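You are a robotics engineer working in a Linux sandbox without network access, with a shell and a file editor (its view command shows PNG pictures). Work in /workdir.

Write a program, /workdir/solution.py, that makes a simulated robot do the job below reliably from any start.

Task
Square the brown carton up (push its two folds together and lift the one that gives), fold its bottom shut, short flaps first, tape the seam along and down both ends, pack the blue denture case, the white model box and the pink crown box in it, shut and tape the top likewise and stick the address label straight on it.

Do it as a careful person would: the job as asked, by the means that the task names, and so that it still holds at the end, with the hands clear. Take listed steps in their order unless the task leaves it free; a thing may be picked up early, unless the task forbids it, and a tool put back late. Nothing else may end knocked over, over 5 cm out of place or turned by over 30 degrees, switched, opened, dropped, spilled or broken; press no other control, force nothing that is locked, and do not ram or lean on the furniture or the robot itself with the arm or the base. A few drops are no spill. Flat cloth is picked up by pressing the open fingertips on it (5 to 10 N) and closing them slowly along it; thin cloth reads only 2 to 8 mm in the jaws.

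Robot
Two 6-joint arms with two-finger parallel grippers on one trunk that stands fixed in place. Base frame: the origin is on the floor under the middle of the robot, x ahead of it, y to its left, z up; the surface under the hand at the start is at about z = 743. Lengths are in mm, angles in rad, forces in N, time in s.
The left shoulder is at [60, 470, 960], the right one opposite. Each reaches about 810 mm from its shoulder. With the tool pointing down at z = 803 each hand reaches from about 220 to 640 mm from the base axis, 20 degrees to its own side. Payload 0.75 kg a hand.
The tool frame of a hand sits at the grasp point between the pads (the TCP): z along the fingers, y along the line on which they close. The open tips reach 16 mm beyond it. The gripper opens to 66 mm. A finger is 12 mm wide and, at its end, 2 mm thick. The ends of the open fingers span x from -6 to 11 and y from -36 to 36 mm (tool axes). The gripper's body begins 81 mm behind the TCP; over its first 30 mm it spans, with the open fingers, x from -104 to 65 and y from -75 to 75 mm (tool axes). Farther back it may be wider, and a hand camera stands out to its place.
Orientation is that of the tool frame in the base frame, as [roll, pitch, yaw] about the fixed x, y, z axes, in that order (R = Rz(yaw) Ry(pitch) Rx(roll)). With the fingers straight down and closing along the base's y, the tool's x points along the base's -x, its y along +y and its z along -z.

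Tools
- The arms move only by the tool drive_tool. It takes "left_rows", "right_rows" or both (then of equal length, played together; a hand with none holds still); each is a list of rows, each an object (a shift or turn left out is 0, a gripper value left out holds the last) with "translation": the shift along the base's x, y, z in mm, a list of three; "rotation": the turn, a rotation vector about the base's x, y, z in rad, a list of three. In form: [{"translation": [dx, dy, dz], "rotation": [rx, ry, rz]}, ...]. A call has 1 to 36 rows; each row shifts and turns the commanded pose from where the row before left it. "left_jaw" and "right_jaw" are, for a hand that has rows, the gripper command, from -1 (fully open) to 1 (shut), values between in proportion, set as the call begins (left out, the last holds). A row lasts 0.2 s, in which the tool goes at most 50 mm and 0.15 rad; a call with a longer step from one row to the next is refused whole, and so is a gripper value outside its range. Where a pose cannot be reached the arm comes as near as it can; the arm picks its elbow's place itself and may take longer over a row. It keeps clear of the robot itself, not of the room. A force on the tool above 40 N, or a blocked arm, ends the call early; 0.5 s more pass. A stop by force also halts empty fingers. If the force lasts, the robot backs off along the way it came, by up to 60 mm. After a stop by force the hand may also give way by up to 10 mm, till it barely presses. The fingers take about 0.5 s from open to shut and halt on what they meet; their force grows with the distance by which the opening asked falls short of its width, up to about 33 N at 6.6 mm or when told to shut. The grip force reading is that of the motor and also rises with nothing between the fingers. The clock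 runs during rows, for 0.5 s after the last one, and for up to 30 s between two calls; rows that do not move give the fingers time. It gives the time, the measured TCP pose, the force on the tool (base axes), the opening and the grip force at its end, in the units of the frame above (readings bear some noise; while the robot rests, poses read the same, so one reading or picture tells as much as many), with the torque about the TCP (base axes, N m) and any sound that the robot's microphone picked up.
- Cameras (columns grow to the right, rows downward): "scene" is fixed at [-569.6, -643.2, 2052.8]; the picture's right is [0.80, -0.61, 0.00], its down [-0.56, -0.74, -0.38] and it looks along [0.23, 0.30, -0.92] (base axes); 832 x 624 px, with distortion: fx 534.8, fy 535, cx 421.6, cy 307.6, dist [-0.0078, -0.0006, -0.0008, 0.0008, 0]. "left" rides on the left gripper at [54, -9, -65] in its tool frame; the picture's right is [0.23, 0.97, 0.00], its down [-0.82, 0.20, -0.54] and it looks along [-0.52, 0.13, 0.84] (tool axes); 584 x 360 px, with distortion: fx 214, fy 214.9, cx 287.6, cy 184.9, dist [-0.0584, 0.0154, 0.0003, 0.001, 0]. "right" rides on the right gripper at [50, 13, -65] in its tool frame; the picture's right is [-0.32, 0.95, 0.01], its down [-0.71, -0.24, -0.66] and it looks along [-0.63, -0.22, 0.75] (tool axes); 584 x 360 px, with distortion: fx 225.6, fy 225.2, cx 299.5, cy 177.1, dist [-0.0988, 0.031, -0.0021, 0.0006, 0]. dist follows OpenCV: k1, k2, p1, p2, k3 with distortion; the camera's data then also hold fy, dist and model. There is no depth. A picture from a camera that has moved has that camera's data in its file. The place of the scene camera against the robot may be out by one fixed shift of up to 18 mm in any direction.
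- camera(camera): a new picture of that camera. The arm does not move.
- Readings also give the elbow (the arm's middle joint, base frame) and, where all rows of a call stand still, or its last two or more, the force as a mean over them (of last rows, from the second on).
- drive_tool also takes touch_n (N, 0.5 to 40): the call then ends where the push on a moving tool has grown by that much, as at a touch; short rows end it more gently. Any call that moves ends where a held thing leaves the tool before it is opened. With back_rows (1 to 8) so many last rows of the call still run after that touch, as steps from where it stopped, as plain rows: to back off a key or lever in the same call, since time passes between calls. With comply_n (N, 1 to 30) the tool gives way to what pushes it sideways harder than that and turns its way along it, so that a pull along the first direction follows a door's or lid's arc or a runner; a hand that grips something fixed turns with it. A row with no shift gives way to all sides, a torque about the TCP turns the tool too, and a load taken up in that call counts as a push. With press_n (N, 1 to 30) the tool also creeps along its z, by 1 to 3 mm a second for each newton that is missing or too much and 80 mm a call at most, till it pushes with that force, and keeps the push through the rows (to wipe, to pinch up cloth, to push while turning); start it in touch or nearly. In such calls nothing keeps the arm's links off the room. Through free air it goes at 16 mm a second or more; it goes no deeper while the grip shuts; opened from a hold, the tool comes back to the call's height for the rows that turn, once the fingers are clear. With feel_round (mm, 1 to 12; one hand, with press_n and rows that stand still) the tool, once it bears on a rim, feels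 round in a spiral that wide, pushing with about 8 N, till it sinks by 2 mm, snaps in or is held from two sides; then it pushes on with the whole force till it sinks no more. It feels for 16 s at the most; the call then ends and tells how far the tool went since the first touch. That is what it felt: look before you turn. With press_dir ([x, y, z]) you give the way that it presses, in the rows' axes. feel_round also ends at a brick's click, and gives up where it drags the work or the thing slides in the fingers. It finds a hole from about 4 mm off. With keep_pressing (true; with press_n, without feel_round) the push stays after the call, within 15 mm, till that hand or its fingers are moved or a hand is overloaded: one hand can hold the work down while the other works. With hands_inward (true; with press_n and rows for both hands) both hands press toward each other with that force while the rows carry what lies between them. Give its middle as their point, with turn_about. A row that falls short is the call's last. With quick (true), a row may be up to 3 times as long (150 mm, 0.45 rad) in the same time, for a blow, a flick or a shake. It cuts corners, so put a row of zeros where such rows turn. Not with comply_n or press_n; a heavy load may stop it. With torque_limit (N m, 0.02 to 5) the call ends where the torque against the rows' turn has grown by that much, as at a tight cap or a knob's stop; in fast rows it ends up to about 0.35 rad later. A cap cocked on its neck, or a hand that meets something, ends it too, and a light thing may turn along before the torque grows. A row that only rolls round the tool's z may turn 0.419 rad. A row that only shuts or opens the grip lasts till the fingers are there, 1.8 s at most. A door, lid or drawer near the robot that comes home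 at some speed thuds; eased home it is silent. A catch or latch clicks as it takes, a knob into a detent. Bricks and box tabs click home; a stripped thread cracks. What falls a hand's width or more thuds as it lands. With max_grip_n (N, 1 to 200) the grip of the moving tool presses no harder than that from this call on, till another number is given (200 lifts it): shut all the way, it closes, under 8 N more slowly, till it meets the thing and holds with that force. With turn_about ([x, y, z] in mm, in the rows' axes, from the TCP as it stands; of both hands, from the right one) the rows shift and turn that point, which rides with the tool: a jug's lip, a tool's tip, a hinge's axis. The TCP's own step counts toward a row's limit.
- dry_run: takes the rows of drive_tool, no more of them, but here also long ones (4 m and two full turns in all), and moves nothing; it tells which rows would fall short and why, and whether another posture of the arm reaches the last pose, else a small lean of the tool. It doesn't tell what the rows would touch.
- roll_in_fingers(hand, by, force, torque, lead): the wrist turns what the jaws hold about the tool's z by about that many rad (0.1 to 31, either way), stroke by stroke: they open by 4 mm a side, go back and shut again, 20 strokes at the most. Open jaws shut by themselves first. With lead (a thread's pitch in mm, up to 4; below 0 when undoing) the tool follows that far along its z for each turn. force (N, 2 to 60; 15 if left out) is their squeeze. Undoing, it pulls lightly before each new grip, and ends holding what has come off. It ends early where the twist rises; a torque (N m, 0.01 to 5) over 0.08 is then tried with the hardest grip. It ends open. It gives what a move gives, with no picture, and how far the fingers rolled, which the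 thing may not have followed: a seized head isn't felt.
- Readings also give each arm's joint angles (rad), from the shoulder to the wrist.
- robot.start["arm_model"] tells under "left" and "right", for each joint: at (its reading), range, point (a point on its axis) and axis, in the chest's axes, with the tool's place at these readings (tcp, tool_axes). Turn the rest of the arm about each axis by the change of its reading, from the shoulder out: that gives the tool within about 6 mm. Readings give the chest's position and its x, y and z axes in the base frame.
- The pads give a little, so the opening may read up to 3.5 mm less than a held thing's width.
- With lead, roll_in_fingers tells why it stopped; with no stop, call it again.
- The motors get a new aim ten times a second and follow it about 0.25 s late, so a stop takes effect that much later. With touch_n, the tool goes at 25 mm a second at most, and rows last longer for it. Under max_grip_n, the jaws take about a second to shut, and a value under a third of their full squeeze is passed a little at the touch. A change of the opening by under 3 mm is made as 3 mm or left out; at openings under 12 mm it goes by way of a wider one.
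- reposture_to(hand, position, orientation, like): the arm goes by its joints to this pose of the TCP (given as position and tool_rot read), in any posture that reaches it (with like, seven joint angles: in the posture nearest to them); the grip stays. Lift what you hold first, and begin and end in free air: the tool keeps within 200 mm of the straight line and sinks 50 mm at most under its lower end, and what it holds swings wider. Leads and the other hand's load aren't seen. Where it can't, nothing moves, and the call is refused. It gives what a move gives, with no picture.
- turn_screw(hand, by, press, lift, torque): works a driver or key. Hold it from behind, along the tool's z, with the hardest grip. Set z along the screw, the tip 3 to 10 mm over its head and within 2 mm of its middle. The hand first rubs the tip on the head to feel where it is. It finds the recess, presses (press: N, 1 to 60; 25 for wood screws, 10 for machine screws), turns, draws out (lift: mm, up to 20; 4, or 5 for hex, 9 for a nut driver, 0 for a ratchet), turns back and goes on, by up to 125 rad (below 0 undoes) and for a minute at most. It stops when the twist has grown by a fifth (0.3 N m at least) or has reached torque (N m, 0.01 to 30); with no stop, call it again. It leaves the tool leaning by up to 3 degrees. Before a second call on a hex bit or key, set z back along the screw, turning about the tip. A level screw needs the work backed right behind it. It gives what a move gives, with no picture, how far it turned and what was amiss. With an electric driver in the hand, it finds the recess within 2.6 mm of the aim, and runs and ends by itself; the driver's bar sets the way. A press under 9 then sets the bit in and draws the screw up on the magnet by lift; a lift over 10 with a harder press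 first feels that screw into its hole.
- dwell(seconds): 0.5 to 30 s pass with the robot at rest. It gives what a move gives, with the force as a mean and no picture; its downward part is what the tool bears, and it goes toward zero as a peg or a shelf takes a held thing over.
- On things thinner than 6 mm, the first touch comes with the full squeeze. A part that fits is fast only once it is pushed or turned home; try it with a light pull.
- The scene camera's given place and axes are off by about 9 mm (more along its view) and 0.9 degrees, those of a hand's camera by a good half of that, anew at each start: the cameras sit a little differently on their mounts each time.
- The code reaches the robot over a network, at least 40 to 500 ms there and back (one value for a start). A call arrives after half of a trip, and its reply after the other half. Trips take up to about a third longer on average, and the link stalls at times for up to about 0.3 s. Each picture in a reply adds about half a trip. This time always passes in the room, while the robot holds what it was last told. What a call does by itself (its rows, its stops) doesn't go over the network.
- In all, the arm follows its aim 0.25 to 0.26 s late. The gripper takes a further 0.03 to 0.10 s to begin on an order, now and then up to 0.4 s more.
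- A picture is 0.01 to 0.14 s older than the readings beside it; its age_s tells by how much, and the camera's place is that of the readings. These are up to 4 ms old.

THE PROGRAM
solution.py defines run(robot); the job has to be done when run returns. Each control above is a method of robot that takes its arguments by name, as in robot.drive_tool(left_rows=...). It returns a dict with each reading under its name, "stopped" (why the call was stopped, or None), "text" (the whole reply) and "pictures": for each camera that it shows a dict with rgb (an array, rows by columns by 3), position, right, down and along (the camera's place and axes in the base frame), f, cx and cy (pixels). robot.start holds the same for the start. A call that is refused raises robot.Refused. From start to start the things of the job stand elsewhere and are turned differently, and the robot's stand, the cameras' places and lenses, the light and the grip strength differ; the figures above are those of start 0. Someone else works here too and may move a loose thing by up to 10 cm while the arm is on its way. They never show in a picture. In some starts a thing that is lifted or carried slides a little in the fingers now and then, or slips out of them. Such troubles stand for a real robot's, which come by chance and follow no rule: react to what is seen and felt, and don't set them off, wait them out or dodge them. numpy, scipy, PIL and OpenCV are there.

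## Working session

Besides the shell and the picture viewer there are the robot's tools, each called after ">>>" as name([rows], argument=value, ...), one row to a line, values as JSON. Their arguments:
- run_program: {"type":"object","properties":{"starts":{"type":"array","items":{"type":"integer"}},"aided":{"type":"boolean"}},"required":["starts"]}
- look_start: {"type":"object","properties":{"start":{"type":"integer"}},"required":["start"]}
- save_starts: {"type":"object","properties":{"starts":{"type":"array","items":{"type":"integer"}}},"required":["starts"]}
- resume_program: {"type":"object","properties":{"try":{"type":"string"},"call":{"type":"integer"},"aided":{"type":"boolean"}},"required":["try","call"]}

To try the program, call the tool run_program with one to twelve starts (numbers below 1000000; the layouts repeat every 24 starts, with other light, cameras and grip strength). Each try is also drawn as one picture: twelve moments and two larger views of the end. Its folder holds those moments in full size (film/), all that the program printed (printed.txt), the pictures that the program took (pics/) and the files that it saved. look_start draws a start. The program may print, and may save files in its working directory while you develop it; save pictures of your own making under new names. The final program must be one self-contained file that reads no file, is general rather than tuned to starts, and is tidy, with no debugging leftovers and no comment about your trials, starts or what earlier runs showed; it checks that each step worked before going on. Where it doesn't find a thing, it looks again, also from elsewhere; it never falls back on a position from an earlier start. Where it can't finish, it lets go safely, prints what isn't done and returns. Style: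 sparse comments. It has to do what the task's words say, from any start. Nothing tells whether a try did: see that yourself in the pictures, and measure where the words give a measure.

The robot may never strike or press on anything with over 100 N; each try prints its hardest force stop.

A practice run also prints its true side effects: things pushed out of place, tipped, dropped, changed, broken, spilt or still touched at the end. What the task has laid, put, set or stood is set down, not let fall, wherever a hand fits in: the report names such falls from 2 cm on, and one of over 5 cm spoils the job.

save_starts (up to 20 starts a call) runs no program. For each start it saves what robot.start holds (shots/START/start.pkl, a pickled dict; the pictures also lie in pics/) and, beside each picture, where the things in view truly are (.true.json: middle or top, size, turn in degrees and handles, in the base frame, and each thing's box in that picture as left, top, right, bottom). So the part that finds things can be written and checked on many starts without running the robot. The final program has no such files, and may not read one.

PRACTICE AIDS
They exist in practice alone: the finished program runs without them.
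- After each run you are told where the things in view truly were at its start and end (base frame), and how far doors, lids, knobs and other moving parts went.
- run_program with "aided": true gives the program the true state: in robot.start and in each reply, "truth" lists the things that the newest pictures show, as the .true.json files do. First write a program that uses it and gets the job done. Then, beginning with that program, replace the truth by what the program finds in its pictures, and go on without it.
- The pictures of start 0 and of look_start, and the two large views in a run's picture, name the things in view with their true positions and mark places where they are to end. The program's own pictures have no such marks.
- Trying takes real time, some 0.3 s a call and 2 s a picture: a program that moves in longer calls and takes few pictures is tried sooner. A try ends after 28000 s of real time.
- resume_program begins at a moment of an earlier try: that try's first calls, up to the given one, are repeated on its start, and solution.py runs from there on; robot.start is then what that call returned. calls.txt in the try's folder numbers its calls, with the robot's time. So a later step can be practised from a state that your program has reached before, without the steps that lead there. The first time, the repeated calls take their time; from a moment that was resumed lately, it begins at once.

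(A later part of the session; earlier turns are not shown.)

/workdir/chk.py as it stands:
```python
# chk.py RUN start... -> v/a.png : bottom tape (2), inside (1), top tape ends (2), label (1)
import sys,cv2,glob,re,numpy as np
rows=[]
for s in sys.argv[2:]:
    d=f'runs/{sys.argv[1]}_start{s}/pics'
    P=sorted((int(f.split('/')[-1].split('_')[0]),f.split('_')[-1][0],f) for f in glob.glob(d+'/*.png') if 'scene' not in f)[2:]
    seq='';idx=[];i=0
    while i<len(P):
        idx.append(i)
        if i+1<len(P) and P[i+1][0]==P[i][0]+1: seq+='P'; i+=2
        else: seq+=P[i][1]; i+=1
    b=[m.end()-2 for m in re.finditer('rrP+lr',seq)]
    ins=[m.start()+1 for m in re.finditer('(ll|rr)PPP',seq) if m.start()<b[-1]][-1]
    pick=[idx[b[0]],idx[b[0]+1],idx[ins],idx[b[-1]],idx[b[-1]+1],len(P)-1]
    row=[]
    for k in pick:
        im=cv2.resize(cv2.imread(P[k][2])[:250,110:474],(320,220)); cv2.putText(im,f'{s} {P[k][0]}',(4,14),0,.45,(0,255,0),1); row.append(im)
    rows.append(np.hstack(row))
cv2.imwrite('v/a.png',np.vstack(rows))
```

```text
truly, parts that move: brown carton front bottom flap turns from 90 (shut) to 0 (open) degrees: 0 at the start, 0 to 90.3 on the way, 90 at the end; brown carton left bottom flap turns from 90 (shut) to 0 (open) degrees: 0 at the start, 0 to 118.6 on the way, 89.7 at the end; brown carton back bottom flap turns from 90 (shut) to 0 (open) degrees: 0 at the start, 0 to 90.3 on the way, 90 at the end; brown carton left wall turns from 90 (shut) to 0 (open) degrees: 2 at the start, 2 to 135 on the way, 89.2 at the end; brown carton back wall turns from 90 (shut) to 0 (open) degrees: 178 at the start, 45 to 178 on the way, 90.8 at the end; brown carton right bottom flap turns from 90 (shut) to 0 (open) degrees: -0 at the start, -0 to 102.6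 on the way, 89.7 at the end; brown carton right wall turns from 90 (shut) to 0 (open) degrees: 2 at the start, 2 to 135 on the way, 89.2 at the end; brown carton left top flap turns from 90 (shut) to 0 (open) degrees: 0 at the start, 0 to 102.7 on the way, 90 at the end
Setback: the blue denture case is not where it was.

start 291: the program ran to its end; ended at 1923 s after 1006 calls; force stops 0; side effects: none; picture: runs/110_start291/film.png
truly, at the start (base frame, mm): brown carton middle [384.0, -32.0, 743.0], turned -72.0 degrees; blue denture case middle [373.0, 136.0, 761.0], turned 132.0 degrees; brown carton inside top [347.0, -44.0, 815.0], turned -72.0 degrees; white model box middle [559.0, 181.0, 765.0], turned -59.0 degrees; pink crown box middle [458.0, 172.0, 754.0], turned 147.0 degrees; address label middle [696.0, 163.0, 816.0], turned -87.0 degrees; brown carton back bottom flap middle [351.0, -190.0, 752.0], turned to 0.0 degrees (shut 90.0, open 0.0); brown carton front bottom flap middle [307.0, -58.0, 743.0], turned to 0.0 degrees (shut 90.0, open 0.0); brown carton left bottom flap middle [301.0, -28.0, 749.0], turned to 0.0 degrees (shut 90.0, open 0.0); brown carton back wall middle [428.0, -165.0, 752.0], turned to 178.0 degrees (shut 90.0, open 0.0); brown carton left wall middle [375.0, -3.0, 749.0], turned to 2.0 degrees (shut 90.0, open 0.0); brown carton right bottom flap middle [364.0, -218.0, 745.0], turned to -0.0 degrees (shut 90.0, open 0.0); brown carton back top flap middle [506.0, -139.0, 752.0], turned to 0.0 degrees (shut 90.0, open 0.0); brown carton front top flap middle [461.0, -6.0, 743.0], turned to 0.0 degrees (shut 90.0, open 0.0); brown carton left top flap middle [448.0, 21.0, 749.0], turned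 to 0.0 degrees (shut 90.0, open 0.0); new pink lower denture middle [524.0, 392.0, 751.0], turned -110.0 degrees
truly, at the end (base frame, mm): brown carton middle [452.0, -115.0, 788.0], turned -87.0 degrees; address label middle [401.0, -122.0, 836.0], turned -178.0 degrees; white felt cone middle [271.0, -507.0, 764.0], turned 79.0 degrees; blue felt cone middle [282.0, -459.0, 757.0], turned 75.0 degrees; black brush wheel middle [335.0, -494.0, 747.0], turned 99.0 degrees; grey felt cone middle [259.0, -577.0, 761.0], turned 109.0 degrees; yellow mop wheel middle [373.0, -563.0, 747.0], turned 106.0 degrees; red tape gun middle [449.0, -365.0, 770.0], turned 13.0 degrees; blue upper cast middle [570.0, 527.0, 833.0], turned -91.0 degrees; pink upper denture middle [564.0, 527.0, 808.0], turned -90.0 degrees; brown carton right top flap middle [383.0, -186.0, 830.0], turned to 89.9 degrees (shut 90.0, open 0.0); brown carton right wall middle [385.0, -221.0, 789.0], turned to 88.9 degrees (shut 90.0, open 0.0); articulator top plate middle [591.0, 526.0, 851.0], turned -90.0 degrees; cracked brown lower denture middle [564.0, 527.0, 790.0], turned -90.0 degrees; brass thumb nut middle [623.0, 477.0, 855.0], turned -90.0 degrees; orange towel middle [396.0, -703.0, 762.0], its own corners [[364.0, -622.0, 783.0], [294.0, -723.0, 766.0], [507.0, -807.0, 769.0], [521.0, -649.0, 748.0]], 36% lying open
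truly, parts that move: brown carton back bottom flap turns from 90 (shut) to 0 (open) degrees: 0 at the start, -0.2 to 90.3 on the way, 90 at the end; brown carton front bottom flap turns from 90 (shut) to 0 (open) degrees: 0 at the start, 0 to 90.3 on the way, 90 at the end; brown carton left bottom flap turns from 90 (shut) to 0 (open) degrees: 0 at the start, 0 to 110.7 on the way, 89.7 at the end; brown carton back wall turns from 90 (shut) to 0 (open) degrees: 178 at the start, 45 to 178 on the way, 91.1 at the end; brown carton left wall turns from 90 (shut) to 0 (open) degrees: 2 at the start, 2 to 135 on the way, 88.9 at the end; brown carton right bottom flap turns from 90 (shut) to 0 (open) degrees: -0 at the start, -0 to 104.2 on the way, 89.7 at the end; brown carton back top flap turns from 90 (shut) to 0 (open) degrees: 0 at the start, -1.2 to 90.3 on the way, 90.3 at the end; brown carton front top flap turns from 90 (shut) to 0 (open) degrees: 0 at the start, -1 to 90.4 on the way, 90.3 at the end

start 292: the program ran to its end; ended at 2222 s after 1091 calls; force stops 0; side effects: none; picture: runs/110_start292/film.png
truly, at the start (base frame, mm): brown carton middle [492.0, -49.0, 743.0], turned -86.0 degrees; blue denture case middle [521.0, 254.0, 760.0], turned -46.0 degrees; brown carton inside top [452.0, -52.0, 815.0], turned -86.0 degrees; white model box middle [466.0, 149.0, 764.0], turned 103.0 degrees; pink crown box middle [558.0, 80.0, 754.0], turned -131.0 degrees; address label middle [661.0, 187.0, 817.0], turned -86.0 degrees; new pink lower denture middle [516.0, 360.0, 752.0], turned -41.0 degrees; blue upper cast middle [526.0, 508.0, 841.0], turned -40.0 degrees; label feeder middle [687.0, 189.0, 779.0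], turned -86.0 degrees; pink upper denture middle [523.0, 503.0, 814.0], turned -40.0 degrees; cracked brown lower denture middle [523.0, 503.0, 794.0], turned -40.0 degrees; brown carton left bottom flap middle [412.0, -25.0, 750.0], turned to 0.0 degrees (shut 90.0, open 0.0); brown carton left wall middle [490.0, -19.0, 750.0], turned to 2.0 degrees (shut 90.0, open 0.0); brown carton front bottom flap middle [410.0, -55.0, 743.0], turned to 0.0 degrees (shut 90.0, open 0.0); brown carton back bottom flap middle [420.0, -194.0, 752.0], turned to 0.0 degrees (shut 90.0, open 0.0); brass thumb nut middle [605.0, 518.0, 865.0], turned -40.0 degrees
truly, at the end (base frame, mm): brown carton middle [478.0, -165.0, 789.0], turned -89.0 degrees; address label middle [426.0, -167.0, 837.0], turned -179.0 degrees; brass thumb nut middle [524.0, 586.0, 865.0], turned -40.0 degrees; blue upper cast middle [526.0, 508.0, 841.0], turned -40.0 degrees; white felt cone middle [398.0, -549.0, 765.0], turned 38.0 degrees; blue felt cone middle [417.0, -496.0, 758.0], turned 94.0 degrees; articulator top plate middle [541.0, 525.0, 861.0], turned -40.0 degrees; pink upper denture middle [523.0, 503.0, 814.0], turned -40.0 degrees; cracked brown lower denture middle [523.0, 503.0, 794.0], turned -40.0 degrees; grey felt cone middle [417.0, -614.0, 762.0], turned 104.0 degrees; brown carton right top flap middle [407.0, -234.0, 831.0], turned to 89.9 degrees (shut 90.0, open 0.0); brass thumb nut middle [605.0, 518.0, 865.0], turned -40.0 degrees; brown carton right wall middle [408.0, -269.0, 789.0], turned to 89.3 degrees (shut 90.0, open 0.0); articulator frame middle [534.0, 517.0, 806.0], turned -40.0 degrees; yellow mop wheel middle [475.0, -603.0, 747.0], turned 66.0 degrees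; black brush wheel middle [522.0, -540.0, 747.0], turned 49.0 degrees
truly, parts that move: brown carton left bottom flap turns from 90 (shut) to 0 (open) degrees: 0 at the start, 0 to 114 on the way, 89.7 at the end; brown carton left wall turns from 90 (shut) to 0 (open) degrees: 2 at the start, 2 to 135 on the way, 89.3 at the end; brown carton front bottom flap turns from 90 (shut) to 0 (open) degrees: 0 at the start, 0 to 90.3 on the way, 90 at the end; brown carton back bottom flap turns from 90 (shut) to 0 (open) degrees: 0 at the start, 0 to 90.3 on the way, 90 at the end; brown carton left top flap turns from 90 (shut) to 0 (open) degrees: 0 at the start, 0 to 105.7 on the way, 89.9 at the end; brown carton back wall turns from 90 (shut) to 0 (open) degrees: 178 at the start, 45 to 178 on the way, 90.7 at the end; brown carton right bottom flap turns from 90 (shut) to 0 (open) degrees: -0 at the start, -0 to 94.7 on the way, 89.7 at the end; brown carton front top flap turns from 90 (shut) to 0 (open) degrees: 0 at the start, -0.4 to 90.4 on the way, 90.3 at the end
Setback: the blue denture case is not where it was.

start 293: the program ran to its end; ended at 1864 s after 1022 calls; force stops 1, the hardest at 48 N; side effects: none; picture: runs/110_start293/film.png
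truly, at the start (base frame, mm): brown carton middle [443.0, -34.0, 748.0], turned -87.0 degrees; blue denture case middle [515.0, 136.0, 766.0], turned -106.0 degrees; brown carton inside top [403.0, -36.0, 819.0], turned -87.0 degrees; white model box middle [395.0, 172.0, 771.0], turned -88.0 degrees; pink crown box middle [593.0, 104.0, 759.0], turned -155.0 degrees; address label middle [688.0, 146.0, 821.0], turned -74.0 degrees; new pink lower denture middle [555.0, 370.0, 756.0], turned -56.0 degrees; brass thumb nut middle [630.0, 479.0, 860.0], turned -104.0 degrees; brown carton left bottom flap middle [364.0, -8.0, 754.0], turned to 0.0 degrees (shut 90.0, open 0.0); brown carton front bottom flap middle [362.0, -38.0, 748.0], turned to 0.0 degrees (shut 90.0, open 0.0); blue upper cast middle [590.0, 540.0, 838.0], turned -104.0 degrees; brown carton back bottom flap middle [368.0, -178.0, 757.0], turned to 0.0 degrees (shut 90.0, open 0.0); articulator top plate middle [610.0, 534.0, 856.0], turned -104.0 degrees; pink upper denture middle [585.0, 541.0, 812.0], turned -104.0 degrees; brown carton left wall middle [441.0, -4.0, 754.0], turned to 2.0 degrees (shut 90.0, open 0.0); cracked brown lower denture middle [585.0, 541.0, 794.0], turned -104.0 degrees
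truly, at the end (base frame, mm): brown carton middle [514.0, -119.0, 793.0], turned -87.0 degrees; address label middle [465.0, -122.0, 841.0], turned -178.0 degrees; white felt cone middle [403.0, -551.0, 770.0], turned 63.0 degrees; blue felt cone middle [457.0, -442.0, 762.0], turned 84.0 degrees; grey felt cone middle [470.0, -561.0, 766.0], turned 51.0 degrees; blue upper cast middle [590.0, 540.0, 838.0], turned -104.0 degrees; black brush wheel middle [523.0, -480.0, 752.0], turned 114.0 degrees; pink upper denture middle [585.0, 541.0, 812.0], turned -104.0 degrees; yellow mop wheel middle [525.0, -552.0, 752.0], turned 99.0 degrees; brass thumb nut middle [630.0, 479.0, 860.0], turned -104.0 degrees; articulator top plate middle [610.0, 534.0, 856.0], turned -104.0 degrees; brown carton right top flap middle [446.0, -189.0, 835.0], turned to 90.0 degrees (shut 90.0, open 0.0); cracked brown lower denture middle [585.0, 541.0, 794.0], turned -104.0 degrees; brown carton right wall middle [448.0, -225.0, 793.0], turned to 89.5 degrees (shut 90.0, open 0.0); new pink lower denture middle [555.0, 370.0, 756.0], turned -56.0 degrees; brass thumb nut middle [654.0, 574.0, 860.0], turned -104.0 degrees
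truly, parts that move: brown carton left bottom flap turns from 90 (shut) to 0 (open) degrees: 0 at the start, 0 to 115.6 on the way, 89.7 at the end; brown carton front bottom flap turns from 90 (shut) to 0 (open) degrees: 0 at the start, 0 to 90.3 on the way, 90 at the end; brown carton back bottom flap turns from 90 (shut) to 0 (open) degrees: 0 at the start, 0 to 90.4 on the way, 90 at the end; brown carton left wall turns from 90 (shut) to 0 (open) degrees: 2 at the start, 2 to 135 on the way, 89.5 at the end; brown carton left top flap turns from 90 (shut) to 0 (open) degrees: 0 at the start, 0 to 100.7 on the way, 90 at the end; brown carton right bottom flap turns from 90 (shut) to 0 (open) degrees: -0 at the start, -0 to 104.6 on the way, 89.7 at the end; brown carton front top flap turns from 90 (shut) to 0 (open) degrees: 0 at the start, -0.5 to 90.4 on the way, 90.3 at the end; brown carton back wall turns from 90 (shut) to 0 (open) degrees: 178 at the start, 45 to 178 on the way, 90.5 at the end
Setback: stopped in row 3 (left hand): the force on the tool passed its limit at 48 N (the readings are from after the stop); the commanded pose is now the measured one.
```

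```bash
cd /workdir && export OMP_NUM_THREADS=1 && cmp solution.py final_109.py && echo same && python3 chk.py 110 282 283 285 286 287 288; ls; ls runs 2>/dev/null | tail -20
```

```text
same
ALL
__pycache__
an1.py
an2.py
an3.py
chk.py
data
dry.py
dry2.sh
dry_more.py
e1.py
ed.py
env.py
exp
final_090.py
final_094.py
final_095.py
final_096.py
final_108.py
final_109.py
fixj.py
go.sh
join.py
last.sh
lay.py
lg.sh
map1.py
mc.py
mc2.sh
mk.sh
mont.py
old
ortho.py
osv.py
pics
plot.py
prep.py
prep2.py
rb.py
reach1.py
reg.py
runs
sat.py
sh.py
shots
solution.py
src
src_dev_089
src_dev_094
src_dev_096
src_dev_103
src_dev_108
src_dev_109
start0
sv.py
t1.py
t10.py
t11.py
t12.py
t13.py
t14.py
t15.py
t16.py
t17.py
t18.py
t19.py
t2.py
t20.py
t21.py
t22.py
t23.py
t24.py
t25.py
t26.py
t27.py
t28.py
t29.py
t30.py
t5.py
t6.py
t7.py
t8.py
t9.py
tr.sh
upg.py
v
vs.py
walls.py
wm.py
110_start288
110_start289
110_start290
110_start291
110_start292
110_start293
mc214
mc219
mc228
mc_clear_space.pkl
mc_finish.pkl
mc_fold_flaps.pkl
mc_keep_in_reach.pkl
mc_lay_on_side.pkl
mc_pack.pkl
mc_square.pkl
mc_stand_on_top.pkl
mc_stand_upright.pkl
mc_stick_label.pkl
mc_tape.pkl
```

```bash
cd /workdir && cat chk.py; cat sh.py; cat go.sh; cat mk.sh; cat ALL
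```

```text
# chk.py RUN start... -> v/a.png : bottom tape (2), inside (1), top tape ends (2), label (1)
import sys,cv2,glob,re,numpy as np
rows=[]
for s in sys.argv[2:]:
    d=f'runs/{sys.argv[1]}_start{s}/pics'
    P=sorted((int(f.split('/')[-1].split('_')[0]),f.split('_')[-1][0],f) for f in glob.glob(d+'/*.png') if 'scene' not in f)[2:]
    seq='';idx=[];i=0
    while i<len(P):
        idx.append(i)
        if i+1<len(P) and P[i+1][0]==P[i][0]+1: seq+='P'; i+=2
        else: seq+=P[i][1]; i+=1
    b=[m.end()-2 for m in re.finditer('rrP+lr',seq)]
    ins=[m.start()+1 for m in re.finditer('(ll|rr)PPP',seq) if m.start()<b[-1]][-1]
    pick=[idx[b[0]],idx[b[0]+1],idx[ins],idx[b[-1]],idx[b[-1]+1],len(P)-1]
    row=[]
    for k in pick:
        im=cv2.resize(cv2.imread(P[k][2])[:250,110:474],(320,220)); cv2.putText(im,f'{s} {P[k][0]}',(4,14),0,.45,(0,255,0),1); row.append(im)
    rows.append(np.hstack(row))
cv2.imwrite('v/a.png',np.vstack(rows))
# sh.py cols RUN_startS pic... -> v/a.png
import sys,cv2,numpy as np
cols=int(sys.argv[1]); d=None; ims=[]
for a in sys.argv[2:]:
    if '_start' in a: d=a; continue
    im=cv2.resize(cv2.imread(f'runs/{d}/pics/{a}.png'),(584,360)); cv2.putText(im,d[-3:]+' '+a,(4,16),0,.5,(0,255,0),1); ims.append(im)
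while len(ims)%cols: ims.append(0*ims[0])
cv2.imwrite('v/a.png',np.vstack([np.hstack(ims[i:i+cols]) for i in range(0,len(ims),cols)]))
#!/bin/sh
# go.sh 'steps' [state] : builds a dev solution
cd /workdir; ( [ -f exp/more.py ] && cat exp/more.py; echo "def run(robot): dev(robot,'''$1''','$2')" ) > exp/r.py; ./mk.sh r
#!/bin/sh
# mk.sh [exp]: builds solution.py from src/[a-y]_*.py (final: trace lines stripped; else + dev harness and an experiment)
cd /workdir
if [ -n "$1" ]; then cat src/[a-y]_*.py src/z_dev.py exp/$1.py > solution.py
else python3 - <<'P'
import glob,re
s='\n\n\n'.join(open(f).read().strip('\n') for f in sorted(glob.glob('src/[a-y]_*.py')))+'\n'
open('solution.py','w').write(re.sub(r'(?m)^ *trace\(.*\n','',s))
P
fi
python3 -m py_compile solution.py
survey clear_space square stand_on_top keep_in_reach fold_flaps tape lay_on_side stand_upright pack keep_in_reach fold_flaps tape stick_label
```

View /workdir/v/a.png

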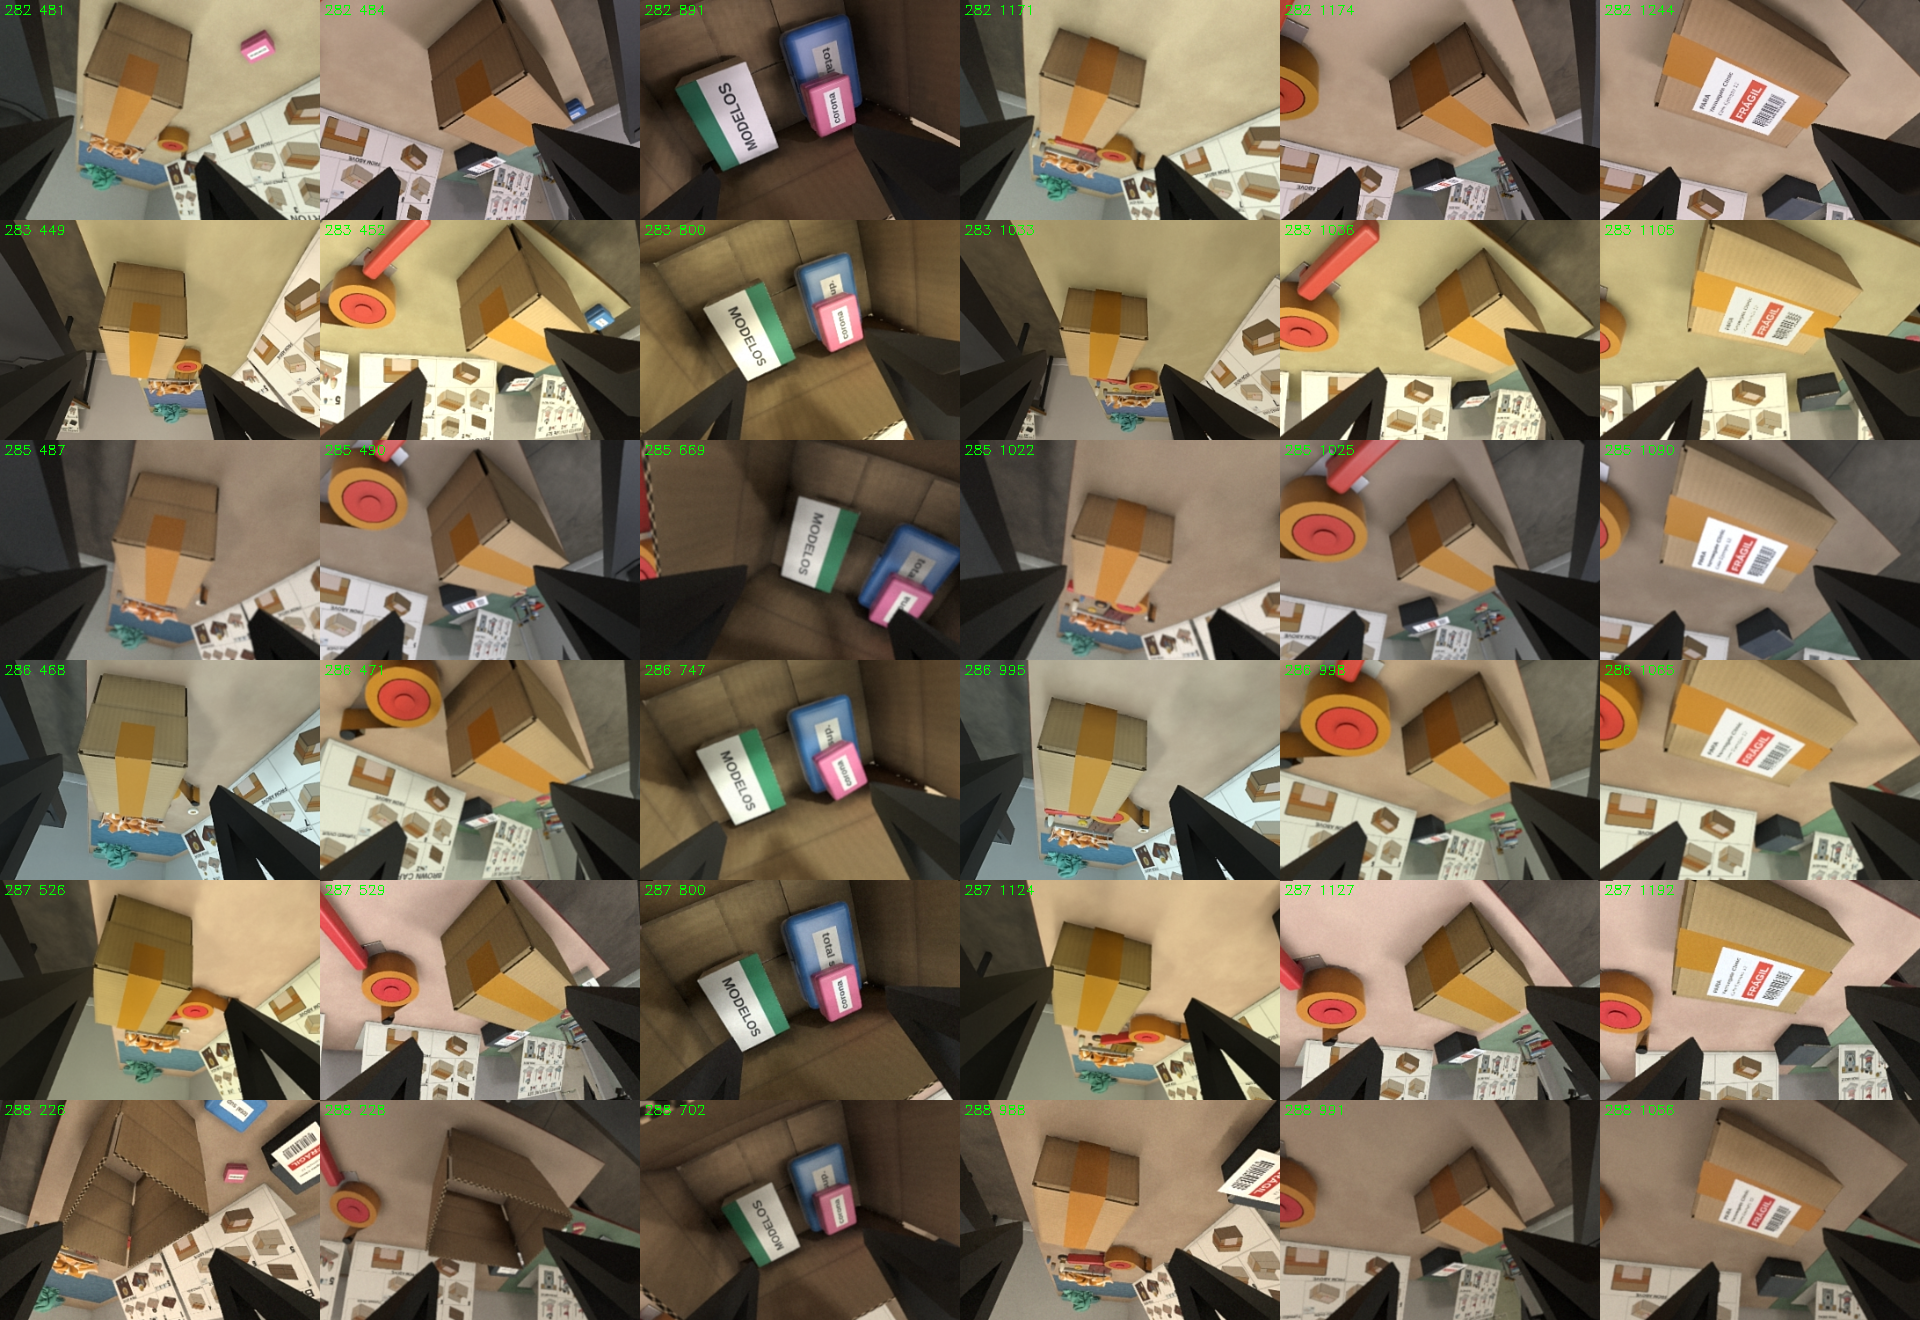

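```bash
cd /workdir && cat src/k_pack.py
```

```text
# ---------------------------------------------------------------- packing

SLOT, LEAN, DEPTH = 39, 13, 16


def entry_y(tilt):
    """How far past the carton's middle the fingertips must be for the hand's camera to clear the long flap."""
    return 107 * sind(tilt) + 63 * cosd(tilt) - 62


def box_grip(size, heading, pitch):
    """The hand on a box, in the box's frame."""
    length = size[heading % 180 // 90]
    ahead = np.clip(entry_y(pitch) + length / 2 - 58, 0, length / 2 - 15) if pitch < 35 else 16 - length / 3
    return Pose(R=rz(heading)) @ tip_at((ahead, 0, max(size[2] - DEPTH, 11)), pointing(pitch))


def picking_way(hand):
    return [hand.ahead(-60).raised(50), hand.ahead(-50).raised(15), hand.ahead(-18).raised(12), hand]


def edging_way(hand, width, side):
    """For a box nearly as wide as the jaws: one finger goes down first and nudges it clear of the other."""
    across, tip = side * hand.R[:, 1], Pose(hand @ (2.5, side * OPEN / 2, 16))
    leaning = tip @ Pose(R=Rotation.from_rotvec(rad(16) * np.cross(UP, across)).as_matrix()) @ tip.inv() @ hand
    return [pose.shifted(across * (out - (OPEN - width) / 2) + UP * up)
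            for pose, out, up in ((leaning, 8, 28), (leaning, 8, 7), (leaning, -1, 7), (hand, -3, 3), (hand, -3, 0))]


def box_load(size, grip):
    return carried(grip.inv(), np.column_stack([CORNERS * (size / 2 - 8) + UP * size[2] / 2, np.full(8, 12)]))


def box_width(size, grip):
    return abs(grip.R[:, 1]) @ size


class Packing(Turning):
    def __init__(self, robot):
        super().__init__(robot)
        self.packed, self.in_hand = {}, None

    def packing_spots(self):
        def suiting(arm, reach):
            def cost(placed, yaw):
                gaps = [norm(placed(rim_points(104, 74)) - box.x[:3], axis=-1).min(1) for box in self.unpacked()]
                return (self.room_cost(placed, yaw, 5) + ((distance(arm, placed(NONE)[:, 0]) - reach) / 14) ** 2
                        + sum(beyond(-gap, -100, 20) for gap in gaps))
            return (spot for spot in self.spots(cost, YAWS[::2]) if distance(arm, spot.p) < 585)
        return itertools.chain(itertools.islice(suiting(self.left, 565), 12), suiting(self.right, 415))

    def unpacked(self):
        return [box for box in self.boxes if box not in self.packed]

    def packing_way(self, box, arm, grip, slot, side):
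        """The hand's way down between the flaps. The small box goes onto the low one."""
        base, low = frame(self.carton.x), self.boxes[0]
        tilt = np.clip(deg(np.arccos(-grip.R[2, 2])), 14, 28)
        x, support = SLOT * slot, 2 * BOARD
        if box is self.boxes[2]:
            x = np.clip(self.packed[low][0], -SLOT, SLOT) if low in self.packed else x
            support += low.x[6]
        y = side * entry_y(tilt)
        pose = lambda x, y, z, lean: tip_at((x, y, z), ry(-lean) @ pointing(tilt, 90 * side))
        corners = (pose(0, 0, 0, LEAN * slot) @ grip.inv() @ Block(Pose(UP * box.x[6] / 2), box.x[4:])).corners
        z, middle = max(support - corners[:, 2].min() - 2, 59 - tilt), -corners[:, 1].mean()
        stops = ((10 * arm.side, middle, 218, 22 * arm.side), (10 * arm.side, middle, 170, 16 * arm.side),
                 (8 * arm.side, y + 3 * side, 130, 8 * arm.side), (14 * slot, y + 3 * side, z + 42, 2 * slot),
                 (x, y + 2 * side, z + 24, LEAN * slot), (x, y, z, LEAN * slot))
        return [base @ pose(*stop) for stop in stops]

    def grips(self, box, pitches):
        return [box_grip(box.x[4:], heading, pitch) for pitch in pitches for heading in range(0, 360, 90 if box.x[4] < 55 else 180)]

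    def picking_margin(self, box, spot, arm, grip):
        load, arm.load, gap = arm.load, box_load(box.x[4:], grip), min(box_width(box.x[4:], grip) + 20, OPEN)
        margin = self.margin({arm: picking_way(spot @ grip)}, box.name, 'table', gap=gap)
        arm.load = load
        return min(margin, arm.plan([spot @ grip], self.things['table'], gap)[0] + 5)

    def plan_packing(self, box, spot):
        """The arm, grip, slot and side that get the box from the spot into the carton, and their margin."""
        taken = [np.sign(self.packed[other][0]) for other in self.boxes[:2] if other in self.packed]
        slots = (taken + [1])[:1] if box is self.boxes[2] else [slot for slot in (-1, 1) if slot not in taken]

        def entry(arm, grip):
            return choose(itertools.product(slots, (1, -1)),
                          lambda how: self.margin({arm: self.packing_way(box, arm, grip, *how)}, 'carton'))

        (arm, grip), margin = choose(
            ((arm, grip) for grip in self.grips(box, (22, 16, 28, 10, 34, 3)) for arm in self.arms),
            (lambda option: self.picking_margin(box, spot, *option), lambda option: entry(*option)[1]))
        return (arm, grip, *entry(arm, grip)[0]), margin

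    def plan_fetching(self, box):
        """The arms and grips with which the box can be picked up at all, the best first."""
        options = [(min(self.picking_margin(box, frame(box.x), arm, grip), 8) - 5 * (grip.R[2, 2] > -0.8), arm, grip)
                   for grip in self.grips(box, (10, 0, 22, 33, -12, 45, 55, 65)) for arm in self.arms]
        return sorted(options, key=lambda option: -option[0])

    def fetching_margin(self, box, carton):
        """The best margin for picking the box up if the carton were those blocks."""
        carton, self.things['carton'] = self.things['carton'], carton
        margin = self.plan_fetching(box)[0][0]
        self.things['carton'] = carton
        return margin

    def pick_up(self, box, arm, grip):
        way = lambda: picking_way(frame(box.x) @ grip)
        self.reach({arm: way()}, OPEN)
        for stop in (1, 2):
            self.move({arm: way()[stop]}, 20)
            self.settle(arm, within=(3, 1)[stop - 1])
            self.confirm(box, arm)
        down, width = way()[3:], box_width(box.x[4:], grip)
        if width > OPEN - 12:
            ways = (edging_way(down[0], width, side) for side in (1, -1))
            edging, margin = choose(ways, (lambda poses: 100 * arm.room(arm.ik(poses[0], arm.goal_q)) + 2,
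                                           lambda poses: self.margin({arm: poses}, box.name, 'table')), 12)
            down = edging if margin > 0 else down
        elif width < OPEN - 24:
            self.jaws({arm: width + 20}, 1)
        for pose in down:
            self.move({arm: pose}, 6, hold=1)
            if arm.lag[2] < -7:
                raise Failed(f'a finger has landed on the {box.name}')
            self.settle(arm, within=2.5, tries=1)
        self.jaws({arm: 0}, 6, max_grip_n=15)
        trace('picked', box.name, arm.name, box.x[4:].round(), arm.width, len(down))
        if abs(arm.width - width) > 6:
            self.jaws({arm: OPEN})
            raise Failed(f'the fingers have missed the {box.name}')
        del self.things[box.name]
        arm.load, arm.least_width, self.in_hand = box_load(box.x[4:], grip), 15, (box, arm, grip)
        self.move({arm: way()[2::-1]}, 15)

    def set_down(self, way):
        """Carries the box along the way, lets go and comes back."""
        box, arm, grip = self.in_hand
        self.reach({arm: way})
        for part in (way[:1], way[1:-3], way[-3:-1]):
            self.move({arm: part}, 14)
            if norm(arm.lag) > 12:
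                self.move({arm: way[0]}, 14)
                raise Failed(f'the {box.name} is held up on its way down')
            self.settle(arm, within=2, tries=2)
        self.move({arm: way[-1]}, 4, hold=1)
        lies = arm.pose @ grip.inv()
        box.x = changed(box.x, range(4), (*lies.p, lies.yaw))
        self.in_hand = None
        arm.unload()
        self.jaws({arm: min(arm.width + 14, OPEN)}, max_grip_n=200)
        self.move({arm: way[-2::-1]}, 12)

    def set_on_table(self, spot):
        box, _, grip = self.in_hand
        self.set_down(picking_way((spot @ grip).raised(-1)))
        self.put(box, changed(box.x, 2, self.floor))

    def bring_near(self, box):
        slid = lambda spot: self.carton.blocks(changed(self.carton.x, range(4), (*spot.p, spot.yaw)))
        if self.fetching_margin(box, []) > self.plan_fetching(box)[0][0] + 3:
            self.slide_for(self.packing_spots, lambda spot: 3 * self.fetching_margin(box, slid(spot)), (0,))
        packer = self.left if distance(self.left, self.carton.x[:3]) < 595 else self.right
        self.move_box(box, packer, self.things['carton'], lambda spot: self.plan_packing(box, spot)[1])

    def move_box(self, box, taker, keep_off, later):
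        """Moves a box to a free spot on the table, within the taker's reach and with a margin for what comes later."""
        def cost(placed, yaw):
            outline = placed(rim_points(*box.x[4:6] / 2))
            far = [distance(arm, placed(NONE)[:, 0]) for arm in (options[0][0], taker)]
            return (beyond(np.max(far, axis=0), 540, 50) + beyond(-self.table_room(outline).min(1), -15, 5)
                    + beyond(-self.elbow_room(outline, box.name).min(1), -25, 8) + norm(outline.mean(1) - box.x[:3], axis=1) / 1500
                    + beyond(-clearance(np.insert(placed(UP * 50), 3, 0, -1), keep_off), -110, 20))

        options = sorted(self.plan_fetching(box), key=lambda option: (option[1] is not taker) - option[0])
        if options[0][0] < -10:
            raise Failed(f'the {box.name} is out of reach')
        options = [option[1:] for option in options[:6] if option[0] >= min(options[0][0] - 2, 5)]
        carrier = lambda spot: choose(options, lambda option: self.picking_margin(box, spot, *option))
        spots = (spot for spot in self.spots(cost, range(0, 360, 20), 25) if self.table_room(spot.p[None])[0] > 25)
        spot, _ = choose(spots, (lambda s: carrier(s)[1], lambda s: mendable(later(s))), 8, 150)
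        arm, grip = carrier(spot)[0]
        trace('pack', 'relay', box.name[:5], arm.name, round(deg(np.arccos(-grip.R[2, 2]))), spot.p[:2], round(_))
        self.station(self.other(arm))
        self.pick_up(box, arm, grip)
        self.set_on_table(spot)
        self.locate(box, [arm])

    def look_inside(self, box):
        """Notes the box as packed if it is seen to lie in the carton."""
        base, views = frame(self.carton.x), []
        peeks = lambda arm, side: [base @ tip_at((x, 8 * side, 150), ry(-16 * arm.side) @ pointing(0, 90 * side)) for x in (-20, 20)]
        arms = sorted(self.arms, key=lambda arm: norm(arm.pose.p - base.p))
        (arm, side), _ = choose(itertools.product(arms, (1, -1)), lambda o: self.margin({o[0]: peeks(*o)}, 'carton'))
        self.station(self.other(arm))
        for pose in peeks(arm, side):
            self.reach({arm: [pose]}, OPEN)
            views += self.pictures(arm)
        for support in [0] + [other.x[6] for other in self.packed if box is self.boxes[2]]:
            x, share = box.find(views, (base.p - 110, base.p + 110), self.floor + 7 + support)
            place = base.inv() @ x[:3]
            trace('inside', box.name, place.round(), round(share, 2))
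            if share > SURE and (abs(place[:2]) < (85, 60)).all():
                self.packed[box] = place
                break
        self.lift(70, arm)

    def put_back(self, box):
        if self.in_hand and self.in_hand[0] is box and len(self.in_hand[1].load):
            self.attempt(lambda: self.set_on_table(frame(box.x)))

    def recover(self, box):
        """Puts back a box that is still in the hand, or finds out where it has got to."""
        self.put_back(box)
        self.in_hand = None
        self.locate_carton()
        if box.name not in self.things:
            box.tumbled = True
            if not self.carton.lying:
                self.look_inside(box)
        if box not in self.packed:
            self.search(box)

    def pack_box(self, box, arm, grip, slot, side):
        self.locate_carton()
        self.station(self.other(arm))
        self.pick_up(box, arm, grip)
        self.set_down(self.packing_way(box, arm, grip, slot, side))
        self.look_inside(box)
        if box not in self.packed:
            raise Failed(f'the {box.name} is not to be seen in the carton')

    def pack(self):
        moved = []
        for _ in range(14):
            if not (ready := self.unpacked()):
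                return
            if ready[1:] and (ready[0] is self.boxes[0] or self.plan_fetching(ready[0])[0][0] >= 4):
                del ready[-1]
            (box, (plan, _)), margin = choose(((b, self.plan_packing(b, frame(b.x))) for b in ready),
                                              lambda o: o[1][1] + 6 * moved.count(o[0]), 4)
            trace('pack', box.name[:5], plan[0].name, round(deg(np.arccos(-plan[1].R[2, 2]))), *plan[2:], round(margin))
            if margin < 4:
                box = choose(ready, lambda b: self.plan_fetching(b)[0][0], 4)[0]
                moved.append(box)
            if not self.attempt(lambda: self.pack_box(box, *plan) if margin >= 4 else self.bring_near(box)):
                self.recover(box)
        raise Failed('the boxes do not get into the carton')
```

```bash
cd /workdir && export OMP_NUM_THREADS=1 && sed -i 's/pick=\[idx\[b\[0\]\],idx\[b\[0\]+1\]/b=[x for x in b if P[idx[x]][0]>330]\n    pick=[idx[b[0]],idx[b[0]+1]/' chk.py && python3 chk.py 110 288 289 290 291 292 293; cat runs/110_start284/printed.txt; ls runs/110_start284/pics | tr '\n' ' '
```

```text
Setback: stopped in row 5 (left hand): the force on the tool passed its limit at 40 N (the readings are from after the stop); the commanded pose is now the measured one.
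Setback: the white model box is not where it was.
Setback: the pink crown box is not where it was.
Setback: the white model box is held up on its way down.
Setback: the white model box is held up on its way down.
Setback: the white model box is held up on its way down.
Setback: the white model box is held up on its way down.
Setback: the white model box is held up on its way down.
Setback: the white model box is held up on its way down.
Setback: the white model box is held up on its way down.
Stopped: the boxes do not get into the carton. Not done: pack the three things, fold the top shut, tape the top, stick the label on.
000_left.json 000_left.png 000_right.json 000_right.png 000_scene.json 000_scene.png 008_left.json 008_left.png 012_left.json 012_left.png 016_left.json 016_left.png 020_left.json 020_left.png 024_left.json 024_left.png 027_left.json 027_left.png 031_left.json 031_left.png 035_left.json 035_left.png 038_left.json 038_left.png 042_left.json 042_left.png 046_left.json 046_left.png 049_left.json 049_left.png 053_left.json 053_left.png 060_left.json 060_left.png 064_left.json 064_left.png 070_left.json 070_left.png 074_left.json 074_left.png 078_left.json 078_left.png 083_right.json 083_right.png 087_right.json 087_right.png 090_right.json 090_right.png 095_right.json 095_right.png 098_right.json 098_right.png 1009_left.json 1009_left.png 1010_right.json 1010_right.png 1013_left.json 1013_left.png 1016_left.json 1016_left.png 1020_left.json 1020_left.png 1021_right.json 1021_right.png 1027_right.json 1027_right.png 102_right.json 102_right.png 1032_right.json 1032_right.png 105_right.json 105_right.png 1063_left.json 1063_left.png 1064_right.json 1064_right.png 1067_left.json 1067_left.png 1070_left.json 1070_left.png 1074_left.json 1074_left.png 1075_right.json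 1075_right.png 1082_right.json 1082_right.png 1088_right.json 1088_right.png 109_right.json 109_right.png 1118_left.json 1118_left.png 1119_right.json 1119_right.png 1122_left.json 1122_left.png 1125_left.json 1125_left.png 1129_left.json 1129_left.png 112_right.json 112_right.png 1130_right.json 1130_right.png 1136_right.json 1136_right.png 1140_right.json 1140_right.png 116_right.json 116_right.png 1172_left.json 1172_left.png 1173_right.json 1173_right.png 1176_left.json 1176_left.png 1179_left.json 1179_left.png 119_right.json 119_right.png 123_right.json 123_right.png 126_right.json 126_right.png 132_right.json 132_right.png 136_right.json 136_right.png 141_right.json 141_right.png 145_right.json 145_right.png 148_right.json 148_right.png 153_left.json 153_left.png 154_right.json 154_right.png 167_left.json 167_left.png 168_right.json 168_right.png 191_left.json 191_left.png 192_right.json 192_right.png 205_left.json 205_left.png 206_right.json 206_right.png 241_left.json 241_left.png 242_right.json 242_right.png 271_left.json 271_left.png 272_right.json 272_right.png 276_left.json 276_left.png 277_right.json 277_right.png 296_left.json 296_left.png 298_right.json 298_right.png 334_left.json 334_left.png 335_right.json 335_right.png 353_left.json 353_left.png 354_right.json 354_right.png 358_right.json 358_right.png 361_right.json 361_right.png 376_left.json 376_left.png 379_left.json 379_left.png 384_left.json 384_left.png 387_left.json 387_left.png 410_left.json 410_left.png 413_left.json 413_left.png 416_left.json 416_left.png 421_left.json 421_left.png 424_left.json 424_left.png 430_left.json 430_left.png 433_left.json 433_left.png 440_left.json 440_left.png 443_left.json 443_left.png 449_left.json 449_left.png 452_left.json 452_left.png 456_left.json 456_left.png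 459_left.json 459_left.png 481_left.json 481_left.png 485_left.json 485_left.png 497_right.json 497_right.png 500_right.json 500_right.png 504_left.json 504_left.png 505_right.json 505_right.png 509_left.json 509_left.png 512_right.json 512_right.png 539_left.json 539_left.png 540_right.json 540_right.png 544_left.json 544_left.png 545_right.json 545_right.png 570_left.json 570_left.png 571_right.json 571_right.png 575_left.json 575_left.png 576_right.json 576_right.png 580_left.json 580_left.png 581_right.json 581_right.png 588_right.json 588_right.png 594_left.json 594_left.png 595_right.json 595_right.png 598_left.json 598_left.png 601_left.json 601_left.png 606_left.json 606_left.png 612_left.json 612_left.png 628_left.json 628_left.png 631_left.json 631_left.png 635_left.json 635_left.png 636_right.json 636_right.png 641_right.json 641_right.png 647_right.json 647_right.png 666_right.json 666_right.png 669_right.json 669_right.png 674_left.json 674_left.png 675_right.json 675_right.png 682_right.json 682_right.png 688_left.json 688_left.png 689_right.json 689_right.png 692_left.json 692_left.png 695_left.json 695_left.png 700_left.json 700_left.png 706_left.json 706_left.png 725_left.json 725_left.png 728_left.json 728_left.png 732_left.json 732_left.png 733_right.json 733_right.png 739_right.json 739_right.png 745_right.json 745_right.png 765_right.json 765_right.png 768_right.json 768_right.png 774_left.json 774_left.png 780_left.json 780_left.png 801_left.json 801_left.png 804_left.json 804_left.png 808_left.json 808_left.png 809_right.json 809_right.png 814_right.json 814_right.png 820_right.json 820_right.png 853_left.json 853_left.png 854_right.json 854_right.png 857_left.json 857_left.png 860_left.json 860_left.png 864_left.json 864_left.png 865_right.json 865_right.png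 871_right.json 871_right.png 875_right.json 875_right.png 905_left.json 905_left.png 906_right.json 906_right.png 909_left.json 909_left.png 912_left.json 912_left.png 916_left.json 916_left.png 917_right.json 917_right.png 923_right.json 923_right.png 930_right.json 930_right.png 958_left.json 958_left.png 959_right.json 959_right.png 962_left.json 962_left.png 965_left.json 965_left.png 969_left.json 969_left.png 970_right.json 970_right.png 977_right.json 977_right.png 980_right.json 980_right.png 
```

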